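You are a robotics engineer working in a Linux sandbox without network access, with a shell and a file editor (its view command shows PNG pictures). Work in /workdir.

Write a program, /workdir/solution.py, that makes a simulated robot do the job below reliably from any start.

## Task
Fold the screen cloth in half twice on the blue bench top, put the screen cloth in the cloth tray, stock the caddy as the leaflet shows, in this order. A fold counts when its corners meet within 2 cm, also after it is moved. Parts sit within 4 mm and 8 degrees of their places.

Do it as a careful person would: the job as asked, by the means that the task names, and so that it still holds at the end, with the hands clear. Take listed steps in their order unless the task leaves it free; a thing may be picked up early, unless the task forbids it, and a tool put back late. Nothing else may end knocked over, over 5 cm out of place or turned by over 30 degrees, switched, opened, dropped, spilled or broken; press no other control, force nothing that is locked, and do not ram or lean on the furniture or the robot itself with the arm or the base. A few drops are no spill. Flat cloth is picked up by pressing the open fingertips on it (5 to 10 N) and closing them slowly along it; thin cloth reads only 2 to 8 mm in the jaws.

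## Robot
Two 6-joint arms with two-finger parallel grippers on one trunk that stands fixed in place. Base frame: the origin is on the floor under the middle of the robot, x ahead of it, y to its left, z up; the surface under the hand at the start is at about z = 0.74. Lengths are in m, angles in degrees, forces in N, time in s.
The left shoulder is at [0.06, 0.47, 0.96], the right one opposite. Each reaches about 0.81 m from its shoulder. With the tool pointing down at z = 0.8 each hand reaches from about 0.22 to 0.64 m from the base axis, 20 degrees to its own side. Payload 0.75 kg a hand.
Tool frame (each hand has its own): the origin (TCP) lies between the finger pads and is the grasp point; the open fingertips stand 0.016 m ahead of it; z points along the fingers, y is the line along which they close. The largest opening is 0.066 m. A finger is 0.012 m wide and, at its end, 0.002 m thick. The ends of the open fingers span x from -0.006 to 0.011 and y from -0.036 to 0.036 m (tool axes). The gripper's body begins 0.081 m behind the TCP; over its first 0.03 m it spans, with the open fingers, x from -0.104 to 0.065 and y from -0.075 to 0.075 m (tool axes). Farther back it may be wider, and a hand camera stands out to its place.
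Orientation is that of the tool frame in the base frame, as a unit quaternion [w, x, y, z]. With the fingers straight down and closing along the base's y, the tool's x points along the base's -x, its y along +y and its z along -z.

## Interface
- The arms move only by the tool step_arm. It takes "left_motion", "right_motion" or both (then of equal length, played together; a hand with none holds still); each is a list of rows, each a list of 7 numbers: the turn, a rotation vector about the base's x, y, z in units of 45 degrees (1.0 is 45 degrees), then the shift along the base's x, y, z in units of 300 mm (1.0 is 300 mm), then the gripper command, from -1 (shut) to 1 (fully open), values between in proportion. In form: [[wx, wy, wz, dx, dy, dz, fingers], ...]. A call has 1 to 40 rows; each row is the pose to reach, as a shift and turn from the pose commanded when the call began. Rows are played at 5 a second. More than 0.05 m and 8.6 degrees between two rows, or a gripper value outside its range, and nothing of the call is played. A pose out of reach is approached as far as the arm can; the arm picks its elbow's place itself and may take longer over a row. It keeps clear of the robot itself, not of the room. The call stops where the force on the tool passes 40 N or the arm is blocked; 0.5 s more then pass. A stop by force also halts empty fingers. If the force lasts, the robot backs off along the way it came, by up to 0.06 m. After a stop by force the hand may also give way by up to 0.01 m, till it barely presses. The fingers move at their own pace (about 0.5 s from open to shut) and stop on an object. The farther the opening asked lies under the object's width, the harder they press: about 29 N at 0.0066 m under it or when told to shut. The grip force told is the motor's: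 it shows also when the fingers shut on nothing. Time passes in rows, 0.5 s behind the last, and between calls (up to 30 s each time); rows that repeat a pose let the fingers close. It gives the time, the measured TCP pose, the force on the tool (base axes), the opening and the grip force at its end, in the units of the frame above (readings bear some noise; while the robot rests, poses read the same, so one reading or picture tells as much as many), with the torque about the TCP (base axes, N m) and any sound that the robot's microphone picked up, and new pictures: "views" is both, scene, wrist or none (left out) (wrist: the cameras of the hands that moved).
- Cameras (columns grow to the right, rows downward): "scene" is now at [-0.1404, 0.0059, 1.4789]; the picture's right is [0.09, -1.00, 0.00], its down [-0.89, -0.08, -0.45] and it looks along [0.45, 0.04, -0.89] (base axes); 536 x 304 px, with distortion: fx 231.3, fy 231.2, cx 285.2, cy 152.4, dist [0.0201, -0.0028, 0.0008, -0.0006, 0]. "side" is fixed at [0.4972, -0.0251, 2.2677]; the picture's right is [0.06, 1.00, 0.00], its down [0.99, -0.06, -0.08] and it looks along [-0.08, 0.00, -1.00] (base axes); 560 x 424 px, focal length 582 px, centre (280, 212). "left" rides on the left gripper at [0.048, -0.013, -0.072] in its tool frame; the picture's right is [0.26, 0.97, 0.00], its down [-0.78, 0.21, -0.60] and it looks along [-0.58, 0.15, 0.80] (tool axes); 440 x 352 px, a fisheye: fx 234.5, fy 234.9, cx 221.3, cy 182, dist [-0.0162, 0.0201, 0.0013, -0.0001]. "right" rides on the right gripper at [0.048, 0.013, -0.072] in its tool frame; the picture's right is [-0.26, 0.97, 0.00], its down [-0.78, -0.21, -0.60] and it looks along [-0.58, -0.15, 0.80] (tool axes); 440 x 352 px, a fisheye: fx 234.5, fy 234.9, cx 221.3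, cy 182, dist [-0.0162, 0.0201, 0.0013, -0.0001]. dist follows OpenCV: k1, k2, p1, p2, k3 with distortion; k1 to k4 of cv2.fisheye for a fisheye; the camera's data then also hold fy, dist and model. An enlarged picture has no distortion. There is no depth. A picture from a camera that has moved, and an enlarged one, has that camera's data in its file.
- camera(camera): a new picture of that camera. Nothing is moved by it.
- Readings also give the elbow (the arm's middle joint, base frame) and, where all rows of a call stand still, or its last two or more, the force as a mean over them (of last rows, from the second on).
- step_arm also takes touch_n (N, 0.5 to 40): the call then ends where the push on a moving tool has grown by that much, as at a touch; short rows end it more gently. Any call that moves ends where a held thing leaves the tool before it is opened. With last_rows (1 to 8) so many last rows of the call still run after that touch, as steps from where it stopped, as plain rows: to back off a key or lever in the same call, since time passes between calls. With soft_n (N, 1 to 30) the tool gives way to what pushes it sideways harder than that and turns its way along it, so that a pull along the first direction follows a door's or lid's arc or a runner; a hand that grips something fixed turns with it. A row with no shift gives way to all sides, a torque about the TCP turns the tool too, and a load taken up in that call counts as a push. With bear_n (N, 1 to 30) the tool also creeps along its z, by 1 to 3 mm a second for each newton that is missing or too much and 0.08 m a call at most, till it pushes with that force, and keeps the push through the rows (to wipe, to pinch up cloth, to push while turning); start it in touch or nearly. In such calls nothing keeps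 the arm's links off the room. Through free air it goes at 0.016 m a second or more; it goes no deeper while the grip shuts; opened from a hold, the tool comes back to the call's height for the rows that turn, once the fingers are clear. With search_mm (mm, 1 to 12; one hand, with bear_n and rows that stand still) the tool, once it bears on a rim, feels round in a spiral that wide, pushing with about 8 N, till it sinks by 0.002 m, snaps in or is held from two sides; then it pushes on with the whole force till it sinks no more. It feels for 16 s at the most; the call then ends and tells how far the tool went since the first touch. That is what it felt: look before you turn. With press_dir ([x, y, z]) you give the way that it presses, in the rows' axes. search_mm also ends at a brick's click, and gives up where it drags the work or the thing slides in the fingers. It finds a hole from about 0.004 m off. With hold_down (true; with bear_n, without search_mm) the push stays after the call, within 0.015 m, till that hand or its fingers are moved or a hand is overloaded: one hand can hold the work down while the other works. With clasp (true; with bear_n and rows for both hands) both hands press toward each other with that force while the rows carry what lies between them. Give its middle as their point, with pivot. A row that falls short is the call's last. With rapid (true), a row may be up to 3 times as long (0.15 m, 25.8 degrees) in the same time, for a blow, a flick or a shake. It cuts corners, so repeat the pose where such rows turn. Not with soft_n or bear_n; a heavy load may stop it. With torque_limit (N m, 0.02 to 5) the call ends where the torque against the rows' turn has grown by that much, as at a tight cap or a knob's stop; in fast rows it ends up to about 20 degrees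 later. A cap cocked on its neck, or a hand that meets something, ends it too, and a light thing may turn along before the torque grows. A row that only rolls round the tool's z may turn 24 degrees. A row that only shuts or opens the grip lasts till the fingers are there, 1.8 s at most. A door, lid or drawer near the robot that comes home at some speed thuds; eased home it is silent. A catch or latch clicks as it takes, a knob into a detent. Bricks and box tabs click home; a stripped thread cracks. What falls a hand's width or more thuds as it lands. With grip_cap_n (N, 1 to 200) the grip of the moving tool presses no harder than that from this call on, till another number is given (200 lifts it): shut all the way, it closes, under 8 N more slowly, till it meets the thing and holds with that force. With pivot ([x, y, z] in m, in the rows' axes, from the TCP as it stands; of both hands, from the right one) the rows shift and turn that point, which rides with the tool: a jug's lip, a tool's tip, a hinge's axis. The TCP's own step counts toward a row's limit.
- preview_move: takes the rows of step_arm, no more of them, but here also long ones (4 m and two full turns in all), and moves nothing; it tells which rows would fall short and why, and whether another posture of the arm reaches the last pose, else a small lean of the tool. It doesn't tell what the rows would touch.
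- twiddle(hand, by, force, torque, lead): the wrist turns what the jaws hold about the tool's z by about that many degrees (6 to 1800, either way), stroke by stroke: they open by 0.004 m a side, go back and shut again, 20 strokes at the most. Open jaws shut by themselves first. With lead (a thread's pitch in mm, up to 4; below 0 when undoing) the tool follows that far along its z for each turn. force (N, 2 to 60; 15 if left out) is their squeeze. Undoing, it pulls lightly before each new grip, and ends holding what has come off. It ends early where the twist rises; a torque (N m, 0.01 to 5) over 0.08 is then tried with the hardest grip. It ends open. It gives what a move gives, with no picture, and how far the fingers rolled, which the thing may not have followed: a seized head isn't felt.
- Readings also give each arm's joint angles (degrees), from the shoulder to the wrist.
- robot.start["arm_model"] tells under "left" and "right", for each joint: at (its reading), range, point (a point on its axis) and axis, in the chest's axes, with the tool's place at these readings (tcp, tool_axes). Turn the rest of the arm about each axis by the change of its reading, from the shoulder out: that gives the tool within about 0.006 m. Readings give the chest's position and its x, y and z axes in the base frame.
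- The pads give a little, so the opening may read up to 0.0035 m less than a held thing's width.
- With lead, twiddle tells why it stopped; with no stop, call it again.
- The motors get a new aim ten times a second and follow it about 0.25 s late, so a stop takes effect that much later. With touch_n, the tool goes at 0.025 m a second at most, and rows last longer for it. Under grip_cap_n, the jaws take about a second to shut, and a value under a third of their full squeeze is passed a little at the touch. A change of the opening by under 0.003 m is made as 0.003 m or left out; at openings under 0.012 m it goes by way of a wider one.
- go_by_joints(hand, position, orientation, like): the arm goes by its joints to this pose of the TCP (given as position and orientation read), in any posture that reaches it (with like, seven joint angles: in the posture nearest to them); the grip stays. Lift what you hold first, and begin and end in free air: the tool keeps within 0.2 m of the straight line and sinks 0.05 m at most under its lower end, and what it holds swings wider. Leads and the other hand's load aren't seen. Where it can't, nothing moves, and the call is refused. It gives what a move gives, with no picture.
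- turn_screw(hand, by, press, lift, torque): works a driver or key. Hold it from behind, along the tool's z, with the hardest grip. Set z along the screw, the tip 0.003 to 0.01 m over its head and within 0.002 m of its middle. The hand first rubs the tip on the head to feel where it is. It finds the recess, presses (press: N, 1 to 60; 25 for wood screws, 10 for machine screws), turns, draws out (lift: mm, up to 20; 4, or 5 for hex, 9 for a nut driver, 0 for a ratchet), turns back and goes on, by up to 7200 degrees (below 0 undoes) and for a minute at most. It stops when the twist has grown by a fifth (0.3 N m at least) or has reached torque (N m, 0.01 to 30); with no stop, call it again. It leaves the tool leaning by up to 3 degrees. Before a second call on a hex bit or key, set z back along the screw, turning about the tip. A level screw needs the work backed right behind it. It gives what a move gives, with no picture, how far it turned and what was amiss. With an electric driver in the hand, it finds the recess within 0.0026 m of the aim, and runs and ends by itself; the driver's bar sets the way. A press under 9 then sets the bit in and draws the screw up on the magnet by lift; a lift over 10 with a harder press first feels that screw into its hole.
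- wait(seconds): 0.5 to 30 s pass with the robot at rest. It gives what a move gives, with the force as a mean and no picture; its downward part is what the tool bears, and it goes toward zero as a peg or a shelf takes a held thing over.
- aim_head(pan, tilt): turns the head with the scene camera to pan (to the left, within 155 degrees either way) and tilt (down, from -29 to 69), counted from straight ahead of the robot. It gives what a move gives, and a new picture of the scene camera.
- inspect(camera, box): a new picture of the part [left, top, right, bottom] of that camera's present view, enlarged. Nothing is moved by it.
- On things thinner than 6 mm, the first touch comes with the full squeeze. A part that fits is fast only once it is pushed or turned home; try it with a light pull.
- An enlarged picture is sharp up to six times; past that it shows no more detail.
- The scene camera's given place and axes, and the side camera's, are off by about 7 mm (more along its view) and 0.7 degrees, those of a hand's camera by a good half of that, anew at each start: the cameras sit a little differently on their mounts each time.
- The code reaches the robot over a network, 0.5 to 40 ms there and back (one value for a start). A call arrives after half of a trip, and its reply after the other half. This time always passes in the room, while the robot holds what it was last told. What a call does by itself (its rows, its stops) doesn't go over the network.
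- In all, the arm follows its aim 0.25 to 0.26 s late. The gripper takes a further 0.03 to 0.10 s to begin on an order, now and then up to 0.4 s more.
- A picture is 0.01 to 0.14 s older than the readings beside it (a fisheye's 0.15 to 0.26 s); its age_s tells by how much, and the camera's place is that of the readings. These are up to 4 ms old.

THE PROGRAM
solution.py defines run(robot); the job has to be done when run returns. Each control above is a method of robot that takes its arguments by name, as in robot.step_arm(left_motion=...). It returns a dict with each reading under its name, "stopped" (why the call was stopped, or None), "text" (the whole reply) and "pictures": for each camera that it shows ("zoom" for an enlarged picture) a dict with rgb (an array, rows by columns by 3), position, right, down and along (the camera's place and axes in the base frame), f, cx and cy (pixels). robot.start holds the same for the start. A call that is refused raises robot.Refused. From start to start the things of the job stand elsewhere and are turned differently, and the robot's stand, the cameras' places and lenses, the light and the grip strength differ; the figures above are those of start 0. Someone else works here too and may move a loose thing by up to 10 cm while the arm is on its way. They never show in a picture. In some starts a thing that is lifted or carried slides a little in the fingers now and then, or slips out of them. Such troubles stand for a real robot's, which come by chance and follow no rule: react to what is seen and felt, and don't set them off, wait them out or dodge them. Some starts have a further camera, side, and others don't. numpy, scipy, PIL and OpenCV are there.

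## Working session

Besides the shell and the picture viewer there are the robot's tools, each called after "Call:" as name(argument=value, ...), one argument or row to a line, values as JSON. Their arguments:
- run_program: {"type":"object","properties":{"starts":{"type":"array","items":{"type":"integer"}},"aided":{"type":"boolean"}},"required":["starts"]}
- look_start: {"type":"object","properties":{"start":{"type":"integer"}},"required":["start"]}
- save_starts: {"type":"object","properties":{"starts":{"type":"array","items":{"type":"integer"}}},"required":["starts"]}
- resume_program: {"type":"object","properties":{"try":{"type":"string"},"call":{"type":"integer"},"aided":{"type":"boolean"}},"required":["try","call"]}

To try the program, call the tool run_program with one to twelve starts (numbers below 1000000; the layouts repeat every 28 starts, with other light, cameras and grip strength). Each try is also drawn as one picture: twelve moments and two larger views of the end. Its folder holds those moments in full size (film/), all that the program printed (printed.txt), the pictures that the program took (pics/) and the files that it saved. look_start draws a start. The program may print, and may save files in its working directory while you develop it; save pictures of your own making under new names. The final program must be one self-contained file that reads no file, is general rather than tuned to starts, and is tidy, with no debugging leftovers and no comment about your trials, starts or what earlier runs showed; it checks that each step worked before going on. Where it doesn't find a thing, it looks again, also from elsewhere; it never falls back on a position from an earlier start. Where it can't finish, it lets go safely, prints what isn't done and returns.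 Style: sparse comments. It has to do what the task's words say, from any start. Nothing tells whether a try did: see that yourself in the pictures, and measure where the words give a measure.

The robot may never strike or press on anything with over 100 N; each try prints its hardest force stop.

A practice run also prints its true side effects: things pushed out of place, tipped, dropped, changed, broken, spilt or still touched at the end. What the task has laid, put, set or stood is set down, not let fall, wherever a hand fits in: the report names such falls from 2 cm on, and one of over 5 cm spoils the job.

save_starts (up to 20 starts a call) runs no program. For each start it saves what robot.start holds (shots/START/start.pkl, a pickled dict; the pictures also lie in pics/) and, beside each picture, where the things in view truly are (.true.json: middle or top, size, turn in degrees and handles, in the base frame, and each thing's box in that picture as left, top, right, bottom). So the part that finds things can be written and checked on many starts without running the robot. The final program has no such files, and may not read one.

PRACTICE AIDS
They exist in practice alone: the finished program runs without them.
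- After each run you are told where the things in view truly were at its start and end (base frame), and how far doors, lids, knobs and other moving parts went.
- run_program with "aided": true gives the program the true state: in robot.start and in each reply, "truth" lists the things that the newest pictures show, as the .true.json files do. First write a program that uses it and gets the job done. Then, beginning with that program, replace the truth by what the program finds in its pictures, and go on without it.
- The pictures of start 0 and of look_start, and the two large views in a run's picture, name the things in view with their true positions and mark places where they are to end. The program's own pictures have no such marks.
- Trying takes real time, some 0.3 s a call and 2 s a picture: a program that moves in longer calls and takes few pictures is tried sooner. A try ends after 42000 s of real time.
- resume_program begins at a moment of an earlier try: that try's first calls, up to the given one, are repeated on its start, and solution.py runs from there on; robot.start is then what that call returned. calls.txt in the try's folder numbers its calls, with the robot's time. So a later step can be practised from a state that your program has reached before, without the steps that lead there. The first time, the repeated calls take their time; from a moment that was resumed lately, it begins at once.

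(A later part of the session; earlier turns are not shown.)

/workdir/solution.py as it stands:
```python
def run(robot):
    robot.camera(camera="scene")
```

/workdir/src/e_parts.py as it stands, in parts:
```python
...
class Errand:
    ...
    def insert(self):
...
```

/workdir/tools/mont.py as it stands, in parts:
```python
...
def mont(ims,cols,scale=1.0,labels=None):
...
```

```bash
cd /workdir && cp sol_251.py solution.py
```

```text
(no output)
```

```bash
cd /workdir && cat > tools/zm.py <<'E'
import sys,cv2,glob,numpy as np
sys.path.insert(0,'/workdir/tools'); from mont import mont
ims=[];lab=[]
for spec in sys.argv[3:]:
    d,ns=spec.split(':')
    for n in ns.split(','):
        i=cv2.imread(glob.glob(f'/workdir/runs/{d}/pics/{n}_*.png')[0]); s=400/max(i.shape[:2])
        i=cv2.resize(i,None,fx=s,fy=s,interpolation=cv2.INTER_AREA).astype(np.float32); i=np.clip(i*230/np.percentile(i[...,2],98),0,255).astype(np.uint8)
        ims.append(i); lab.append(d[-3:]+':'+n)
cv2.imwrite(sys.argv[1],mont(ims,int(sys.argv[2]),1.0,lab))
E
python3 tools/zm.py v/a.png 4 252_start504:135,144,163,171,197,206,225,232 252_start498:149,175,206,267
```

```text
(no output)
```

View /workdir/v/a.png

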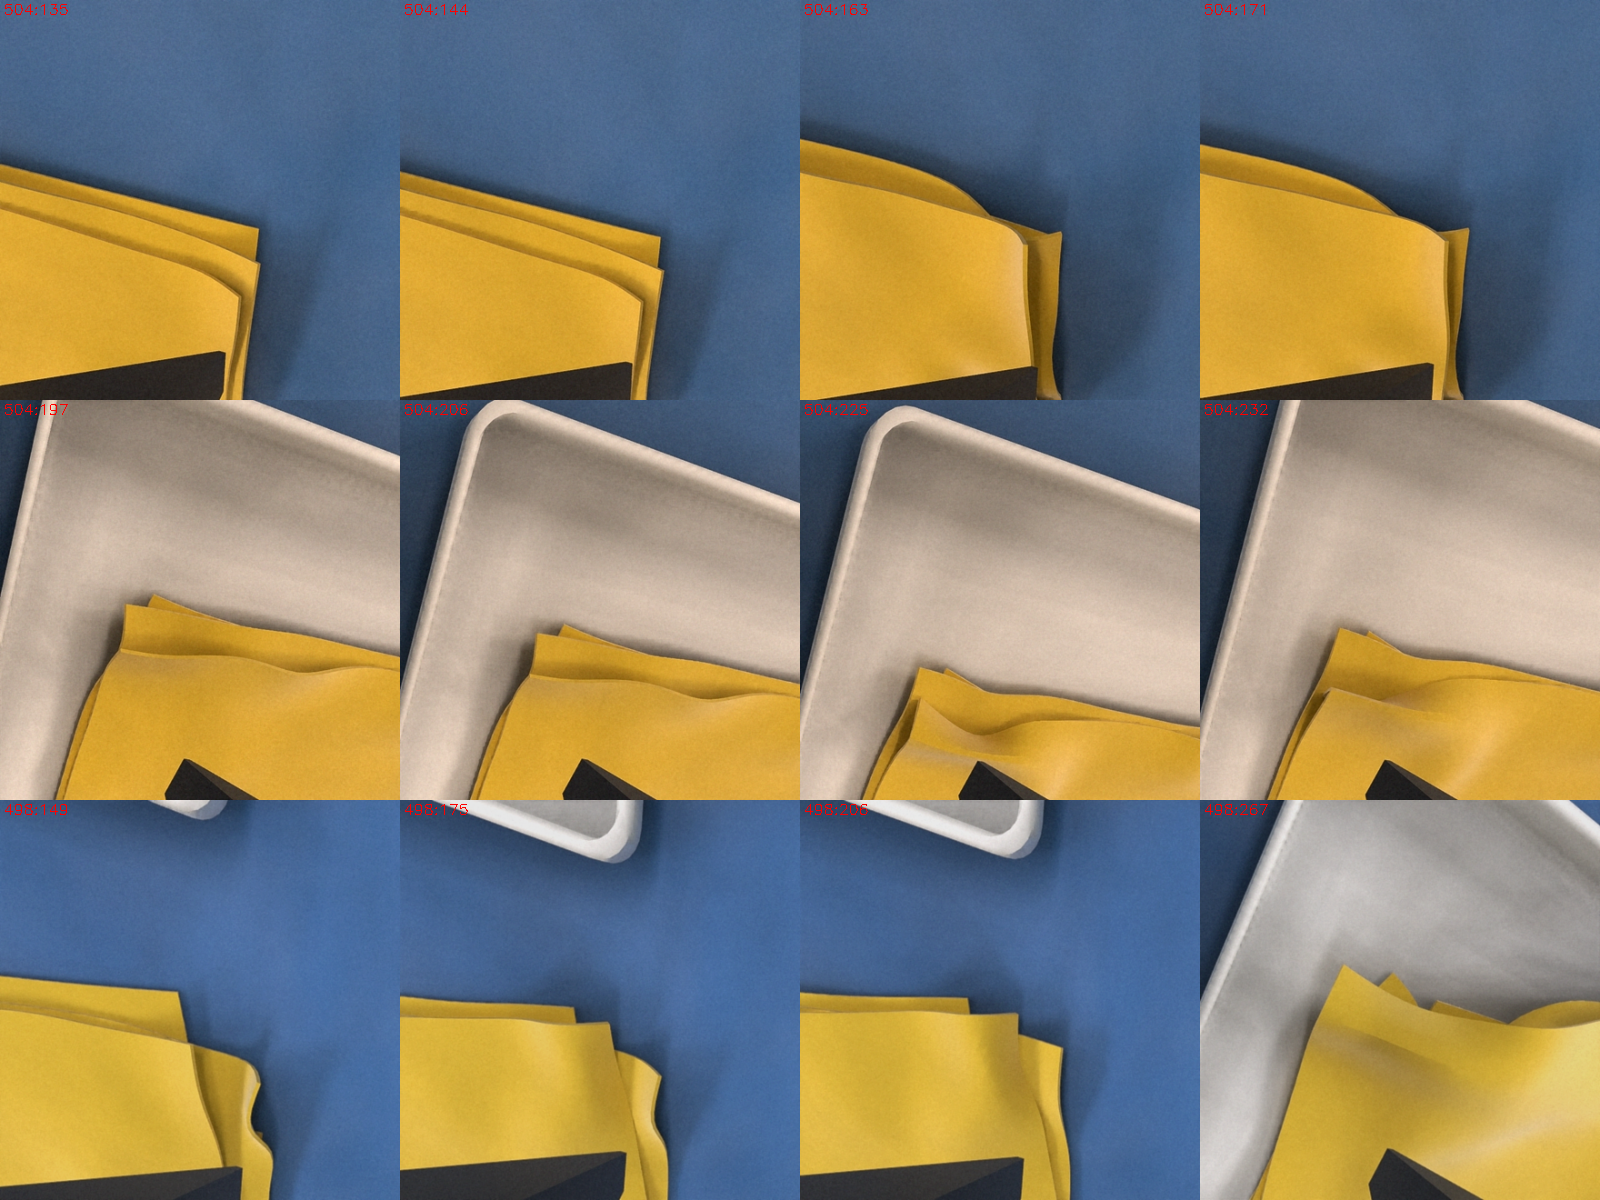

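```bash
cd /workdir && cat exp/e45.py; for d in runs/066_* runs/067_*; do echo $d; cut -c1-170 $d/log.txt; done; cat tools/tk2.py; python3 tools/tk2.py 238 241
```

```text
SIDEWAYS=0.002; TAP=(0.009,0.012); CURVE=(0.07,0.09)
def tl(rig,f):
    Q=tc(rig)[[3,0,1,2]]; return f.local(world(rig)(Q))
def nudge(rig, frame, edge, t, by, floor, force=4, lean=3, inside=0.009):
    gap=by+inside+0.002; s=edge-inside+gap/2
    P=lambda z: across(rig,frame,s,t,floor+z,lean)
    go(rig,{'left':P(0.05)},{'left':gap})
    touch_down(rig,{'left':P(0.004)},gap,force)
    p=tip_of(rig.pose('left')); note('pressed',(frame.local(p)-[s,t])*1000,(p[2]-BENCH-floor)*1000,rig.gap('left')*1000,rig.reading['left_force']); rig.wrist('left')
    rig.push({'left':[[0,0,0,*frame.u*(by/2*k+0.003*min(1,3*k)),0,gap-by*k] for k in np.r_[np.linspace(1/6,1,6),1]]})
    q=tip_of(rig.pose('left')); note('stroked',by*1000,(frame.local(q)-frame.local(p))*1000,(q[2]-BENCH-floor)*1000,rig.gap('left')*1000,rig.reading['left_force']); rig.wrist('left')
    go(rig, {"left": raised(rig.pose("left"), 0.05)}, pace=0.012)
def run(robot):
    rig,bench,goal=restore(robot,'tray')
    for k in range(2):
        L=tl(rig,goal); by=min(0.016,L[:3,0].max()-L[3,0]-0.004)
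        if by<0.005: break
        nudge(rig,goal,L[3,0],L[3,1]-0.018,by,0.004,**ARGS)
        go(rig, {"left": across(rig, goal, 0.07, 0.06, 0.09)}, {"left": 0.04}, rest=2); rig.wrist('left'); note('cloth',goal,'tray')
runs/066_start75
N pressed #4 [0.3 0.7] 4.9 27.0 [-0.6, 0.1, 8.6]
N stroked #6 16.0 [ 8.3 -0. ] 5.2 10.7 [-6.3, 5.0, 11.1]
C tray #10 (3 3 2) (7 -1 5) (-8 1 14) max 18 top 23 c3 (99 69 4) 
N pressed #15 [-0.7  0.9] 5.1 21.3 [-1.7, -0.9, 12.5]
N stroked #17 11.0 [2.4 1.4] 4.9 11.6 [-12.7, 7.3, 11.4]
STOP call 19 stopped in row 4 (left hand): the held thing left the tool; the commanded pose is now the measured one
runs/067_start77
N pressed #4 [0.3 0.1] 4.0 26.6 [-0.6, 1.2, 11.6]
N stroked #6 16.0 [9.5 0.7] 4.1 9.8 [-7.6, 2.4, 11.3]
C tray #10 (4 5 1) (4 5 10) (-11 4 17) max 22 top 37 c3 (98 63 4) 
N pressed #15 [-1.   0.7] 4.1 22.4 [0.0, -0.6, 10.7]
STOP call 17 stopped in row 5 (left hand): the held thing left the tool; the commanded pose is now the measured one
N stroked #17 11.0 [2.7 0.2] 4.1 12.0 [-2.1, 2.0, 2.7]
C tray #21 (4 5 1) (4 5 9) (-10 6 15) max 20 top 37 c3 (104 63 4) 
import sys,re,glob
for r in sys.argv[1:]:
  for d in sorted(glob.glob(f'/workdir/runs/{r}_*')):
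    t=open(d+'/log.txt').read()
    if 'C take' not in t and 'N lifted' not in t: continue
    t=t[t.index('C f1'):]; t=t.split('C far')[0]; out=d[-3:]
    for l in t.split('\n'):
        w=l.split(); P=re.findall(r'\(([^)]*)\)',l)
        if l.startswith('C f1'): out+=' (%s)'%P[1]+(' '+w[-1] if w[-1][-1]!=']' and w[-1]!='0.0' else '')
        elif l.startswith('N land'): out+=' L'+' '.join(w[-3:])
        elif l[:4] in('N cl','N fi','N ag','N li'): out+=' '+w[1][0]+w[3]
        elif l.startswith('C take'): out+=' LOST' if float(w[-1])>0.4 else ' ok'
        if l[:4]=='N li': out+=' |'
    print(out)
430 (2 4 2) LNone 2.5 3.2 (-3 1 17) 13.2 c11.7 f11.1 a9.3 l10.5 | LNone 2.0 3.2 (-4 5 14) 11.4 c8.1 l8.1 | ok
431 (2 4 2) LNone 3.2 2.8 (-3 3 10) 13.5 c5.1 l4.3 | ok
459 (3 6 2) LNone 4.3 2.8 (-1 4 2) 13.3 c6.7 l4.8 | ok
460 (2 3 2) LNone 4.6 3.2 (-2 -3 1) 13.2 c4.5 l3.6 | ok
463 (6 4 2) LNone 2.8 3.2 (-2 3 15) 12.9 c4.5 l2.7 | ok
466 (5 6 2) LNone 4.2 3.1 (-3 6 10) 11.2 c6.4 l4.0 | ok
467 (3 3 2) LNone 5.5 3.6 (1 -1 6) 12.4 c6.2 l4.4 | ok
468 (4 5 2) L-5.6 4.5 3.2 (-4 3 27) 11.8 c4.6 l2.9 | ok
469 (5 8 2) L-6.5 2.7 2.8 (-4 6 27) 13.0 c4.5 l2.9 | ok
470 (3 4 2) LNone 4.6 3.1 (-3 2 5) 11.5 c6.2 l4.7 | ok
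471 (3 4 2) LNone 4.4 2.9 (-2 4 12) 11.5 c10.9 f9.0 a8.4 l7.8 | ok
472 (3 3 2) LNone 4.6 3.1 (-3 2 13) 11.5 c11.8 f7.6 l7.6 | ok
474 (5 8 2) L-5.2 4.6 3.1 (-1 2 15) 12.9 c6.0 l1.7 | LOST (14 8 12) L-4.3 4.5 3.4 (8 3 19) 11.8 c4.8 l2.5 | ok
475 (4 6 2) LNone 5.0 3.3 (-2 6 5) 13.0 c6.8 l6.1 | ok
476 (4 4 2) LNone 3.8 3.1 (-4 3 28) 12.3 c4.8 l2.8 | ok
477 (4 7 2) L-7.3 4.5 3.1 (2 5 2) 13.0 c5.1 l2.1 | LOST (18 2 2) LNone 4.5 3.1 (-1 0 4) 12.5 c10.6 f5.8 l2.6 | ok
478 (3 2 2) LNone 3.2 3.3 (-5 1 28) 12.2 c4.6 l3.0 | ok
479 (4 6 2) LNone 4.2 3.2 (-3 6 3) 12.7 c5.0 l4.7 | ok
480 (4 7 2) LNone 4.1 3.0 (-3 5 17) 10.4 c12.8 f11.2 a9.7 l11.0 | (5 10 7) LNone 3.9 3.2 (-3 8 16) 12.8 c13.0 f11.0 a9.7 l11.0 | (5 10 6) LNone 3.9 3.2 (-2 8 17) 10.4 c12.8 f11.2 a9.4 l10.4 | (4 10 4) LNone 3.7 2.9 (-4 11 17) 12.2 c12.4 f10.6 a3.1 l3.1 | ok
481 (1 1 1) LNone 3.4 3.1 (-2 -2 12) 13.0 c8.6 f7.5 l7.5 | ok
482 (4 10 2) LNone 3.4 2.9 (-2 10 4) 12.0 c5.9 l4.0 | ok
483 (1 3 2) LNone 3.3 3.3 (-5 1 16) 12.5 c9.9 f9.9 a3.6 l3.6 | ok
484 (3 8 2) LNone 4.1 3.1 (-3 6 17) 13.3 c12.2 f10.4 a8.3 l5.7 | LOST (1 3 5) LNone 4.2 3.1 (-3 2 4) 12.7 c4.4 l3.1 | ok
```

```bash
cd /workdir && sed -n '/^class Rig/,/^def /p' src/b_rig.py | head -190; grep -n -A14 "^def go" src/*.py | cut -d- -f3-
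```

```text
class Rig:
    """The robot in calibrated poses, with the sag and friction of its joints made up for."""

    def __init__(self, robot):
        self.robot, self.reading = robot, dict(robot.start)
        self.arms = {hand: Arm(robot.start, hand) for hand in HANDS}
        self.calibration = Calibration(self.arms)
        self.whole, self.head = View(robot.start["pictures"]["scene"], "scene"), None
        for hand, arm in self.arms.items():
            arm.guess_aim(self.joints(hand), 0.8)

    def take(self, reply):
        self.reading.update(reply)
        return reply

    def read_tool(self, hand):
        w, x, y, z = self.reading[hand + "_orientation"]
        return np.array(self.reading[hand + "_position"]), Rotation.from_quat([x, y, z, w]).as_matrix()

    def joints(self, hand):
        rough = np.radians(self.reading[hand + "_joint angles"])[Arm.JOINTS]
        return self.arms[hand].inverse(*self.read_tool(hand), rough)

    def pose(self, hand):
        true = self.calibration.carried(hand, self.joints(hand), *self.read_tool(hand))
        return self.arms[hand].unwound(pose_of(*true))

    def gap(self, hand):
        return self.reading[hand + "_finger_gap"]

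    def aim_head(self, pan, tilt):
        if self.head != (pan, tilt):
            self.head = pan, tilt
            self.whole = View(self.take(self.robot.aim_head(pan=pan, tilt=tilt))["pictures"]["scene"], "scene")

    def scene(self):
        self.whole = View(self.robot.camera(camera="scene")["pictures"]["scene"], "scene")
        return self.calibration.place(self.whole)

    def zoom(self, points):
        """An enlarged scene picture that holds these points."""
        pixels = self.calibration.place(self.whole).pixel(np.reshape(points, (-1, 3)))
        size = self.whole.size
        half = size / 2 * np.clip(((np.ptp(pixels, axis=0) + 6) / size).max(), 1 / 6, 1)
        middle = np.clip((pixels.min(0) + pixels.max(0)) / 2, half, size - half)
        box = [int(v) for v in np.r_[middle - half, middle + half]]
        return self.calibration.place(View(self.robot.inspect(camera="scene", box=box)["pictures"]["zoom"], "scene"))

    def wrist(self, hand, box=None):
        if box is None:
            view = View(self.robot.camera(camera=hand)["pictures"][hand], hand)
        else:
            view = View(self.robot.inspect(camera=hand, box=[int(v) for v in box])["pictures"]["zoom"], hand)
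        view.q, view.read_tool, view.gap = self.joints(hand), self.read_tool(hand), self.gap(hand)
        return self.calibration.place(view)

    def send(self, steps, **options):
        """Plays rows of turn (radians), shift and opening, keeping track of the aims; False if they were cut short."""
        motions = {hand + "_motion": np.c_[rows[:, :3] / (np.pi / 4), rows[:, 3:6] / 0.3,
                                           np.clip(2 * rows[:, 6] / FULL_GAP - 1, -1, 1)].tolist() for hand, rows in steps.items()}
        reply = self.take(self.robot.step_arm(**motions, **options))
        short = "approached as far as" in reply["text"]
        for hand, arm in self.arms.items():
            if hand in steps:
                last = steps[hand][-1]
                arm.aim, arm.order = (arm.aim[0] + last[3:6], turn(last[:3]) @ arm.aim[1]), last[6]
            if reply["stopped"] or short and hand in steps:
                arm.guess_aim(self.joints(hand), 0 if reply["stopped"] else 1)
        return not (reply["stopped"] or short)

    def move(self, paths, gaps=None, pace=0.03, rest=1, **options):
        """Leads each hand through its poses, all in step; False if the way was cut short."""
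        paths = {h: np.array([self.pose(h)] + [self.arms[h].unwound(p) for p in np.reshape(path, (-1, 6))])
                 for h, path in paths.items()}
        spans = np.max([[norm(np.diff(p[:, :3], axis=0)), norm(np.diff(p[:, 3:], axis=0)) * 0.005] for p in paths.values()], axis=0)
        counts = (np.maximum(spans[0] / pace, spans[1] / 0.0275)).astype(int) + 1
        marks = np.concatenate([k + np.linspace(0, 1, n + 1)[1:] for k, n in enumerate(counts)])
        ease = [0.45, 0.13] if spans[:, -1].max() / counts[-1] > 0.009 else []
        marks = np.r_[marks[:-1], marks[-1] - np.array(ease + [0] * (rest + 1)) / counts[-1]]
        for hand, gap in (gaps or {}).items():
            self.arms[hand].order = gap
        for part in np.array_split(marks, (len(marks) + 39) // 40):
            steps, expected = {}, {}
            for hand, path in paths.items():
                poses = np.array([np.interp(part, np.arange(len(path)), column) for column in path.T]).T
                steps[hand], expected[hand] = self.rows(hand, poses)
            if not self.send(steps, **options):
                return False
        for hand, q in expected.items():
            self.arms[hand].learn_aim(self.joints(hand), q)
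        return True

    def rows(self, hand, poses):
        """Rows that bring the hand to these poses, and the joint angles that they should end in."""
        arm, q, rows = self.arms[hand], self.joints(hand), []
        offset, shift = self.calibration.joint_error(hand)
        sag, friction = arm.band(q)
        lead, expected, step = arm.aimed(q) - q - sag, q, np.zeros(6)
        for pose in poses:
            q_next = np.clip(arm.inverse(pose[:3] - shift, axes(pose), q + offset, Arm.REACH + 0.003) - offset, *arm.range.T)
            sag, friction = arm.band(q_next)
            lead, q = np.clip(lead + 30 * (q_next - q), -friction, friction), q_next
            expected = np.clip(expected, q + lead - friction, q + lead + friction)
            p, R = arm.forward(q + sag + lead)
            change = np.r_[turn_of(R @ arm.aim[1].T @ turn(step[:3]).T), p - arm.aim[0] - step[3:]]
            change /= max(1.0, norm(change[:3]) / np.radians(8.4), norm(change[3:]) / 0.049)
            step = np.r_[turn_of(turn(change[:3]) @ turn(step[:3])), step[3:] + change[3:]]
            rows.append([*step, arm.order])
        return np.array(rows), expected

    def push(self, steps, **options):
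        """Plain rows of turn (degrees), shift and opening, which keep whatever the hand bears on."""
        return self.send({hand: np.reshape(rows, (-1, 7)) * np.r_[[np.pi / 180] * 3, [1] * 4] for hand, rows in steps.items()}, **options)

    def press(self, goals, force):
        """Lowers hands that are on their way down till they bear on what lies under them; True if all do.

        The push comes from the shoulder alone, so that the fingers do not creep.
        """
        free = {hand: np.clip(self.reading[hand + "_force"][2], 2, 7) for hand in goals}
        for _ in range(12):
            steps = {}
            for hand, goal in goals.items():
                pose, load = self.pose(hand), self.reading[hand + "_force"][2] - free[hand]
                if load < force - 1.5:
                    fall, lever = np.clip(pose[2] - goal[2], 0, 0.006) * (load < 2), pose[:3] - self.arms[hand].shoulder
                    swing = np.cross(UP, lever) / (lever[:2] @ lever[:2]) * min((force - load) / STIFFNESS * 0.8, 0.006 - fall)
                    level = np.clip(np.degrees(turn_of(axes(goal) @ axes(pose).T)) * [0.5, 0.5, 0], -0.5, 0.5)
                    steps[hand] = [*level + np.degrees(swing), *np.cross(swing, lever) - fall * UP, self.arms[hand].order]
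            if not steps or not self.push(steps):
                return not steps
        return False

    def grip(self, gaps, rows=1, rest=0, **options):
        steps = {hand: np.r_[np.linspace(self.arms[hand].order, gap, rows + 1)[1:], [gap] * rest] for hand, gap in gaps.items()}
        return self.send({hand: np.c_[np.zeros((len(step), 6)), step] for hand, step in steps.items()}, **options)


src/d_bench.py:37:def go(rig, paths, gaps=None, **options):
    if not rig.move(paths, gaps, **options):
        raise Failed("an arm was held up on its way")


def park(rig, *hands):
    paths = {}
    for hand in hands:
        pose = rig.pose(hand)
        paths[hand] = [raised(pose, max(0, BENCH + 0.21 - pose[2])), PARK[hand]]
    go(rig, paths, pace=0.04)


def find_tray(view, step=0.002):
    pale = sum(likeness(view, shade) for shade in ("white", "grey")) + yellow(view.rgb)
```

```bash
cd /workdir && for d in runs/238_* runs/241_*; do echo -n "${d: -3} "; grep -E "^C (land|hold|down|first)" $d/log.txt | tail -4 | sed -E 's/^C ([a-z]+) #[0-9]+ \([^)]*\) (\([^)]*\) \([^)]*\)) max [0-9]+ (top [0-9]+) c3 \(([^)]*)\).* ([^ ]+)$/\1 \2 \3 \5;/' | tr '\n' ' '; echo; done
```

```text
430 C land #164 (3 7 2) (12 5 10) (6 0 15) max 16 top 21 c3 (63 64 0)  hold (13 6 10) (5 2 15) top 37 7.8; down (7 0 10) (-4 -0 17) top 55 3.9; first (7 -1 10) (-4 -0 17) top 27 -8.8]; 
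431 C land #126 (2 9 1) (7 4 12) (1 3 15) max 15 top 21 c3 (67 64 0)  hold (7 4 11) (0 4 16) top 21 12.4; down (3 2 12) (-10 7 17) top 38 10.5; first (3 3 12) (-9 7 17) top 25 -2.5]; 
459 C land #127 (-1 11 2) (4 7 12) (-4 4 15) max 16 top 22 c3 (71 63 0)  hold (3 7 12) (-9 6 16) top 26 12.4; down (4 3 12) (-13 6 16) top 34 10.1; first (4 3 12) (-13 6 16) top 24 -3.3]; 
460 C land #124 (-3 10 1) (12 4 11) (9 2 11) max 19 top 21 c3 (64 65 0)  hold (13 5 10) (10 4 10) top 32 5.4; down (-3 9 10) (-5 9 11) top 37 5.4; first (-2 9 10) (-4 10 11) top 29 ]; 
463 C land #127 (1 9 1) (8 1 4) (5 -2 8) max 14 top 20 c3 (67 64 0)  hold (8 2 4) (2 1 7) top 23 12.3; down (4 1 4) (-8 6 8) top 35 9.9; first (5 1 4) (-7 6 8) top 25 -1.3]; 
466 C land #144 (-2 11 1) (4 9 12) (-2 7 15) max 17 top 35 c3 (70 62 0)  hold (5 9 12) (-3 8 15) top 33 15.2; down (-1 10 12) (-14 12 16) top 34 9.6; first (0 11 12) (-14 12 16) top 26 -1.5]; 
467 C land #126 (2 7 2) (12 6 10) (5 4 14) max 17 top 21 c3 (62 65 0)  hold (11 8 10) (1 7 14) top 21 12.0; down (5 8 10) (-10 11 15) top 35 10.1; first (5 8 10) (-11 11 15) top 25 -0.3]; 
468 C land #127 (3 8 1) (11 7 3) (5 2 13) max 14 top 21 c3 (65 62 0)  hold (10 8 3) (3 4 13) top 22 13.9; down (5 5 3) (1 2 12) top 40 4.6; first (6 5 3) (1 2 12) top 22 ]; 
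469 C land #169 (3 12 0) (10 8 3) (1 3 16) max 18 top 23 c3 (62 60 0)  hold (10 8 3) (1 3 16) top 23 13.6; down (6 4 3) (-4 3 17) top 44 3.8; first (6 4 3) (-4 3 17) top 25 ]; 
470 C land #144 (1 9 2) (13 9 9) (11 5 10) max 18 top 21 c3 (62 65 0)  hold (15 7 9) (12 6 12) top 27 4.3; down (12 4 12) (12 3 14) top 52 4.0; first (12 5 11) (11 3 15) top 30 -5.8]; 
471 C land #153 (3 5 2) (9 -2 11) (-130 -50 17) max 148 top 40 c3 (66 68 0)  hold (10 -2 11) (-108 -62 22) top 40 13.2; down (3 2 12) (-98 -65 32) top 41 5.9; first (3 2 11) (-130 -69 15) top 43 -1.8]; 
472 C land #124 (2 8 1) (7 3 10) (-0 2 15) max 15 top 19 c3 (67 65 0)  hold (8 3 10) (-1 3 15) top 25 13.9; down (5 2 10) (-2 1 17) top 43 3.9; first (5 2 10) (-2 1 16) top 23 -4.8]; 
473 
474 C land #178 (7 5 1) (9 11 3) (-1 14 9) max 17 top 25 c3 (67 61 0)  hold (8 14 3) (-1 17 7) top 23 12.0; down (4 16 2) (-12 21 9) top 42 10.6; first (4 16 2) (-12 22 9) top 22 -1.3]; 
475 C land #122 (1 10 2) (12 6 11) (7 4 12) max 17 top 20 c3 (62 62 0)  hold (12 6 10) (8 5 12) top 38 4.0; down (13 7 11) (12 6 13) top 50 3.6; first (13 8 12) (12 7 13) top 27 -5.]; 
476 C land #137 (-4 13 2) (9 4 3) (1 3 10) max 15 top 21 c3 (66 61 0)  hold (10 6 3) (-0 5 10) top 21 12.3; down (8 3 3) (-9 5 10) top 37 10.1; first (9 4 3) (-9 6 10) top 28 -4.]; 
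477 C land #150 (2 9 1) (-5 11 11) (-14 4 6) max 17 top 19 c3 (73 61 0)  hold (-4 11 11) (-14 4 6) top 26 11.7; down (-2 9 11) (-11 3 6) top 39 9.8; first (-1 8 11) (-10 4 6) top 23 ]; 
478 C land #124 (3 6 2) (6 3 3) (-1 1 15) max 15 top 18 c3 (70 64 0)  hold (5 2 3) (-2 2 15) top 37 6.8; down (7 -1 3) (-2 1 16) top 43 4.2; first (7 -1 3) (-2 1 16) top 23 -5.8]; 
479 C land #129 (3 6 2) (9 1 12) (4 -5 15) max 17 top 22 c3 (66 66 0)  hold (10 1 12) (3 -5 15) top 22 13.0; down (7 -3 13) (-3 -3 16) top 56 3.5; first (8 -3 13) (-3 -3 16) top 28 ]; 
480 C land #213 (4 7 1) (10 0 7) (3 -6 16) max 20 top 25 c3 (66 66 0)  hold (10 -1 7) (2 -3 17) top 21 11.9; down (10 -2 7) (0 0 16) top 52 3.6; first (11 -2 7) (0 0 17) top 24 -7.8]; 
481 C land #148 (2 7 1) (8 -0 10) (2 -3 15) max 17 top 21 c3 (67 64 0)  hold (9 -0 10) (3 -2 15) top 24 11.4; down (12 -3 10) (9 -6 15) top 39 4.9; first (12 -3 10) (9 -5 15) top 23 -12.]; 
482 C land #143 (4 12 0) (7 6 14) (2 -2 14) max 20 top 33 c3 (66 59 0)  hold (8 6 13) (1 1 15) top 29 12.5; down (6 2 13) (-4 2 16) top 53 3.6; first (7 1 13) (-4 2 16) top 32 -9.8]; 
483 C land #129 (2 12 2) (13 9 5) (3 9 11) max 17 top 25 c3 (63 60 0)  hold (14 8 5) (1 10 12) top 21 11.2; down (13 8 8) (3 14 13) top 51 3.4; first (13 8 7) (3 14 13) top 26 -1.3]; 
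484 C land #167 (-3 17 -1) (2 10 12) (-7 3 7) max 17 top 27 c3 (74 57 1)  hold (3 10 12) (-6 4 8) top 25 13.5; down (2 7 14) (-10 6 9) top 35 9.9; first (3 7 14) (-9 7 9) top 27 -7.5]; 
```

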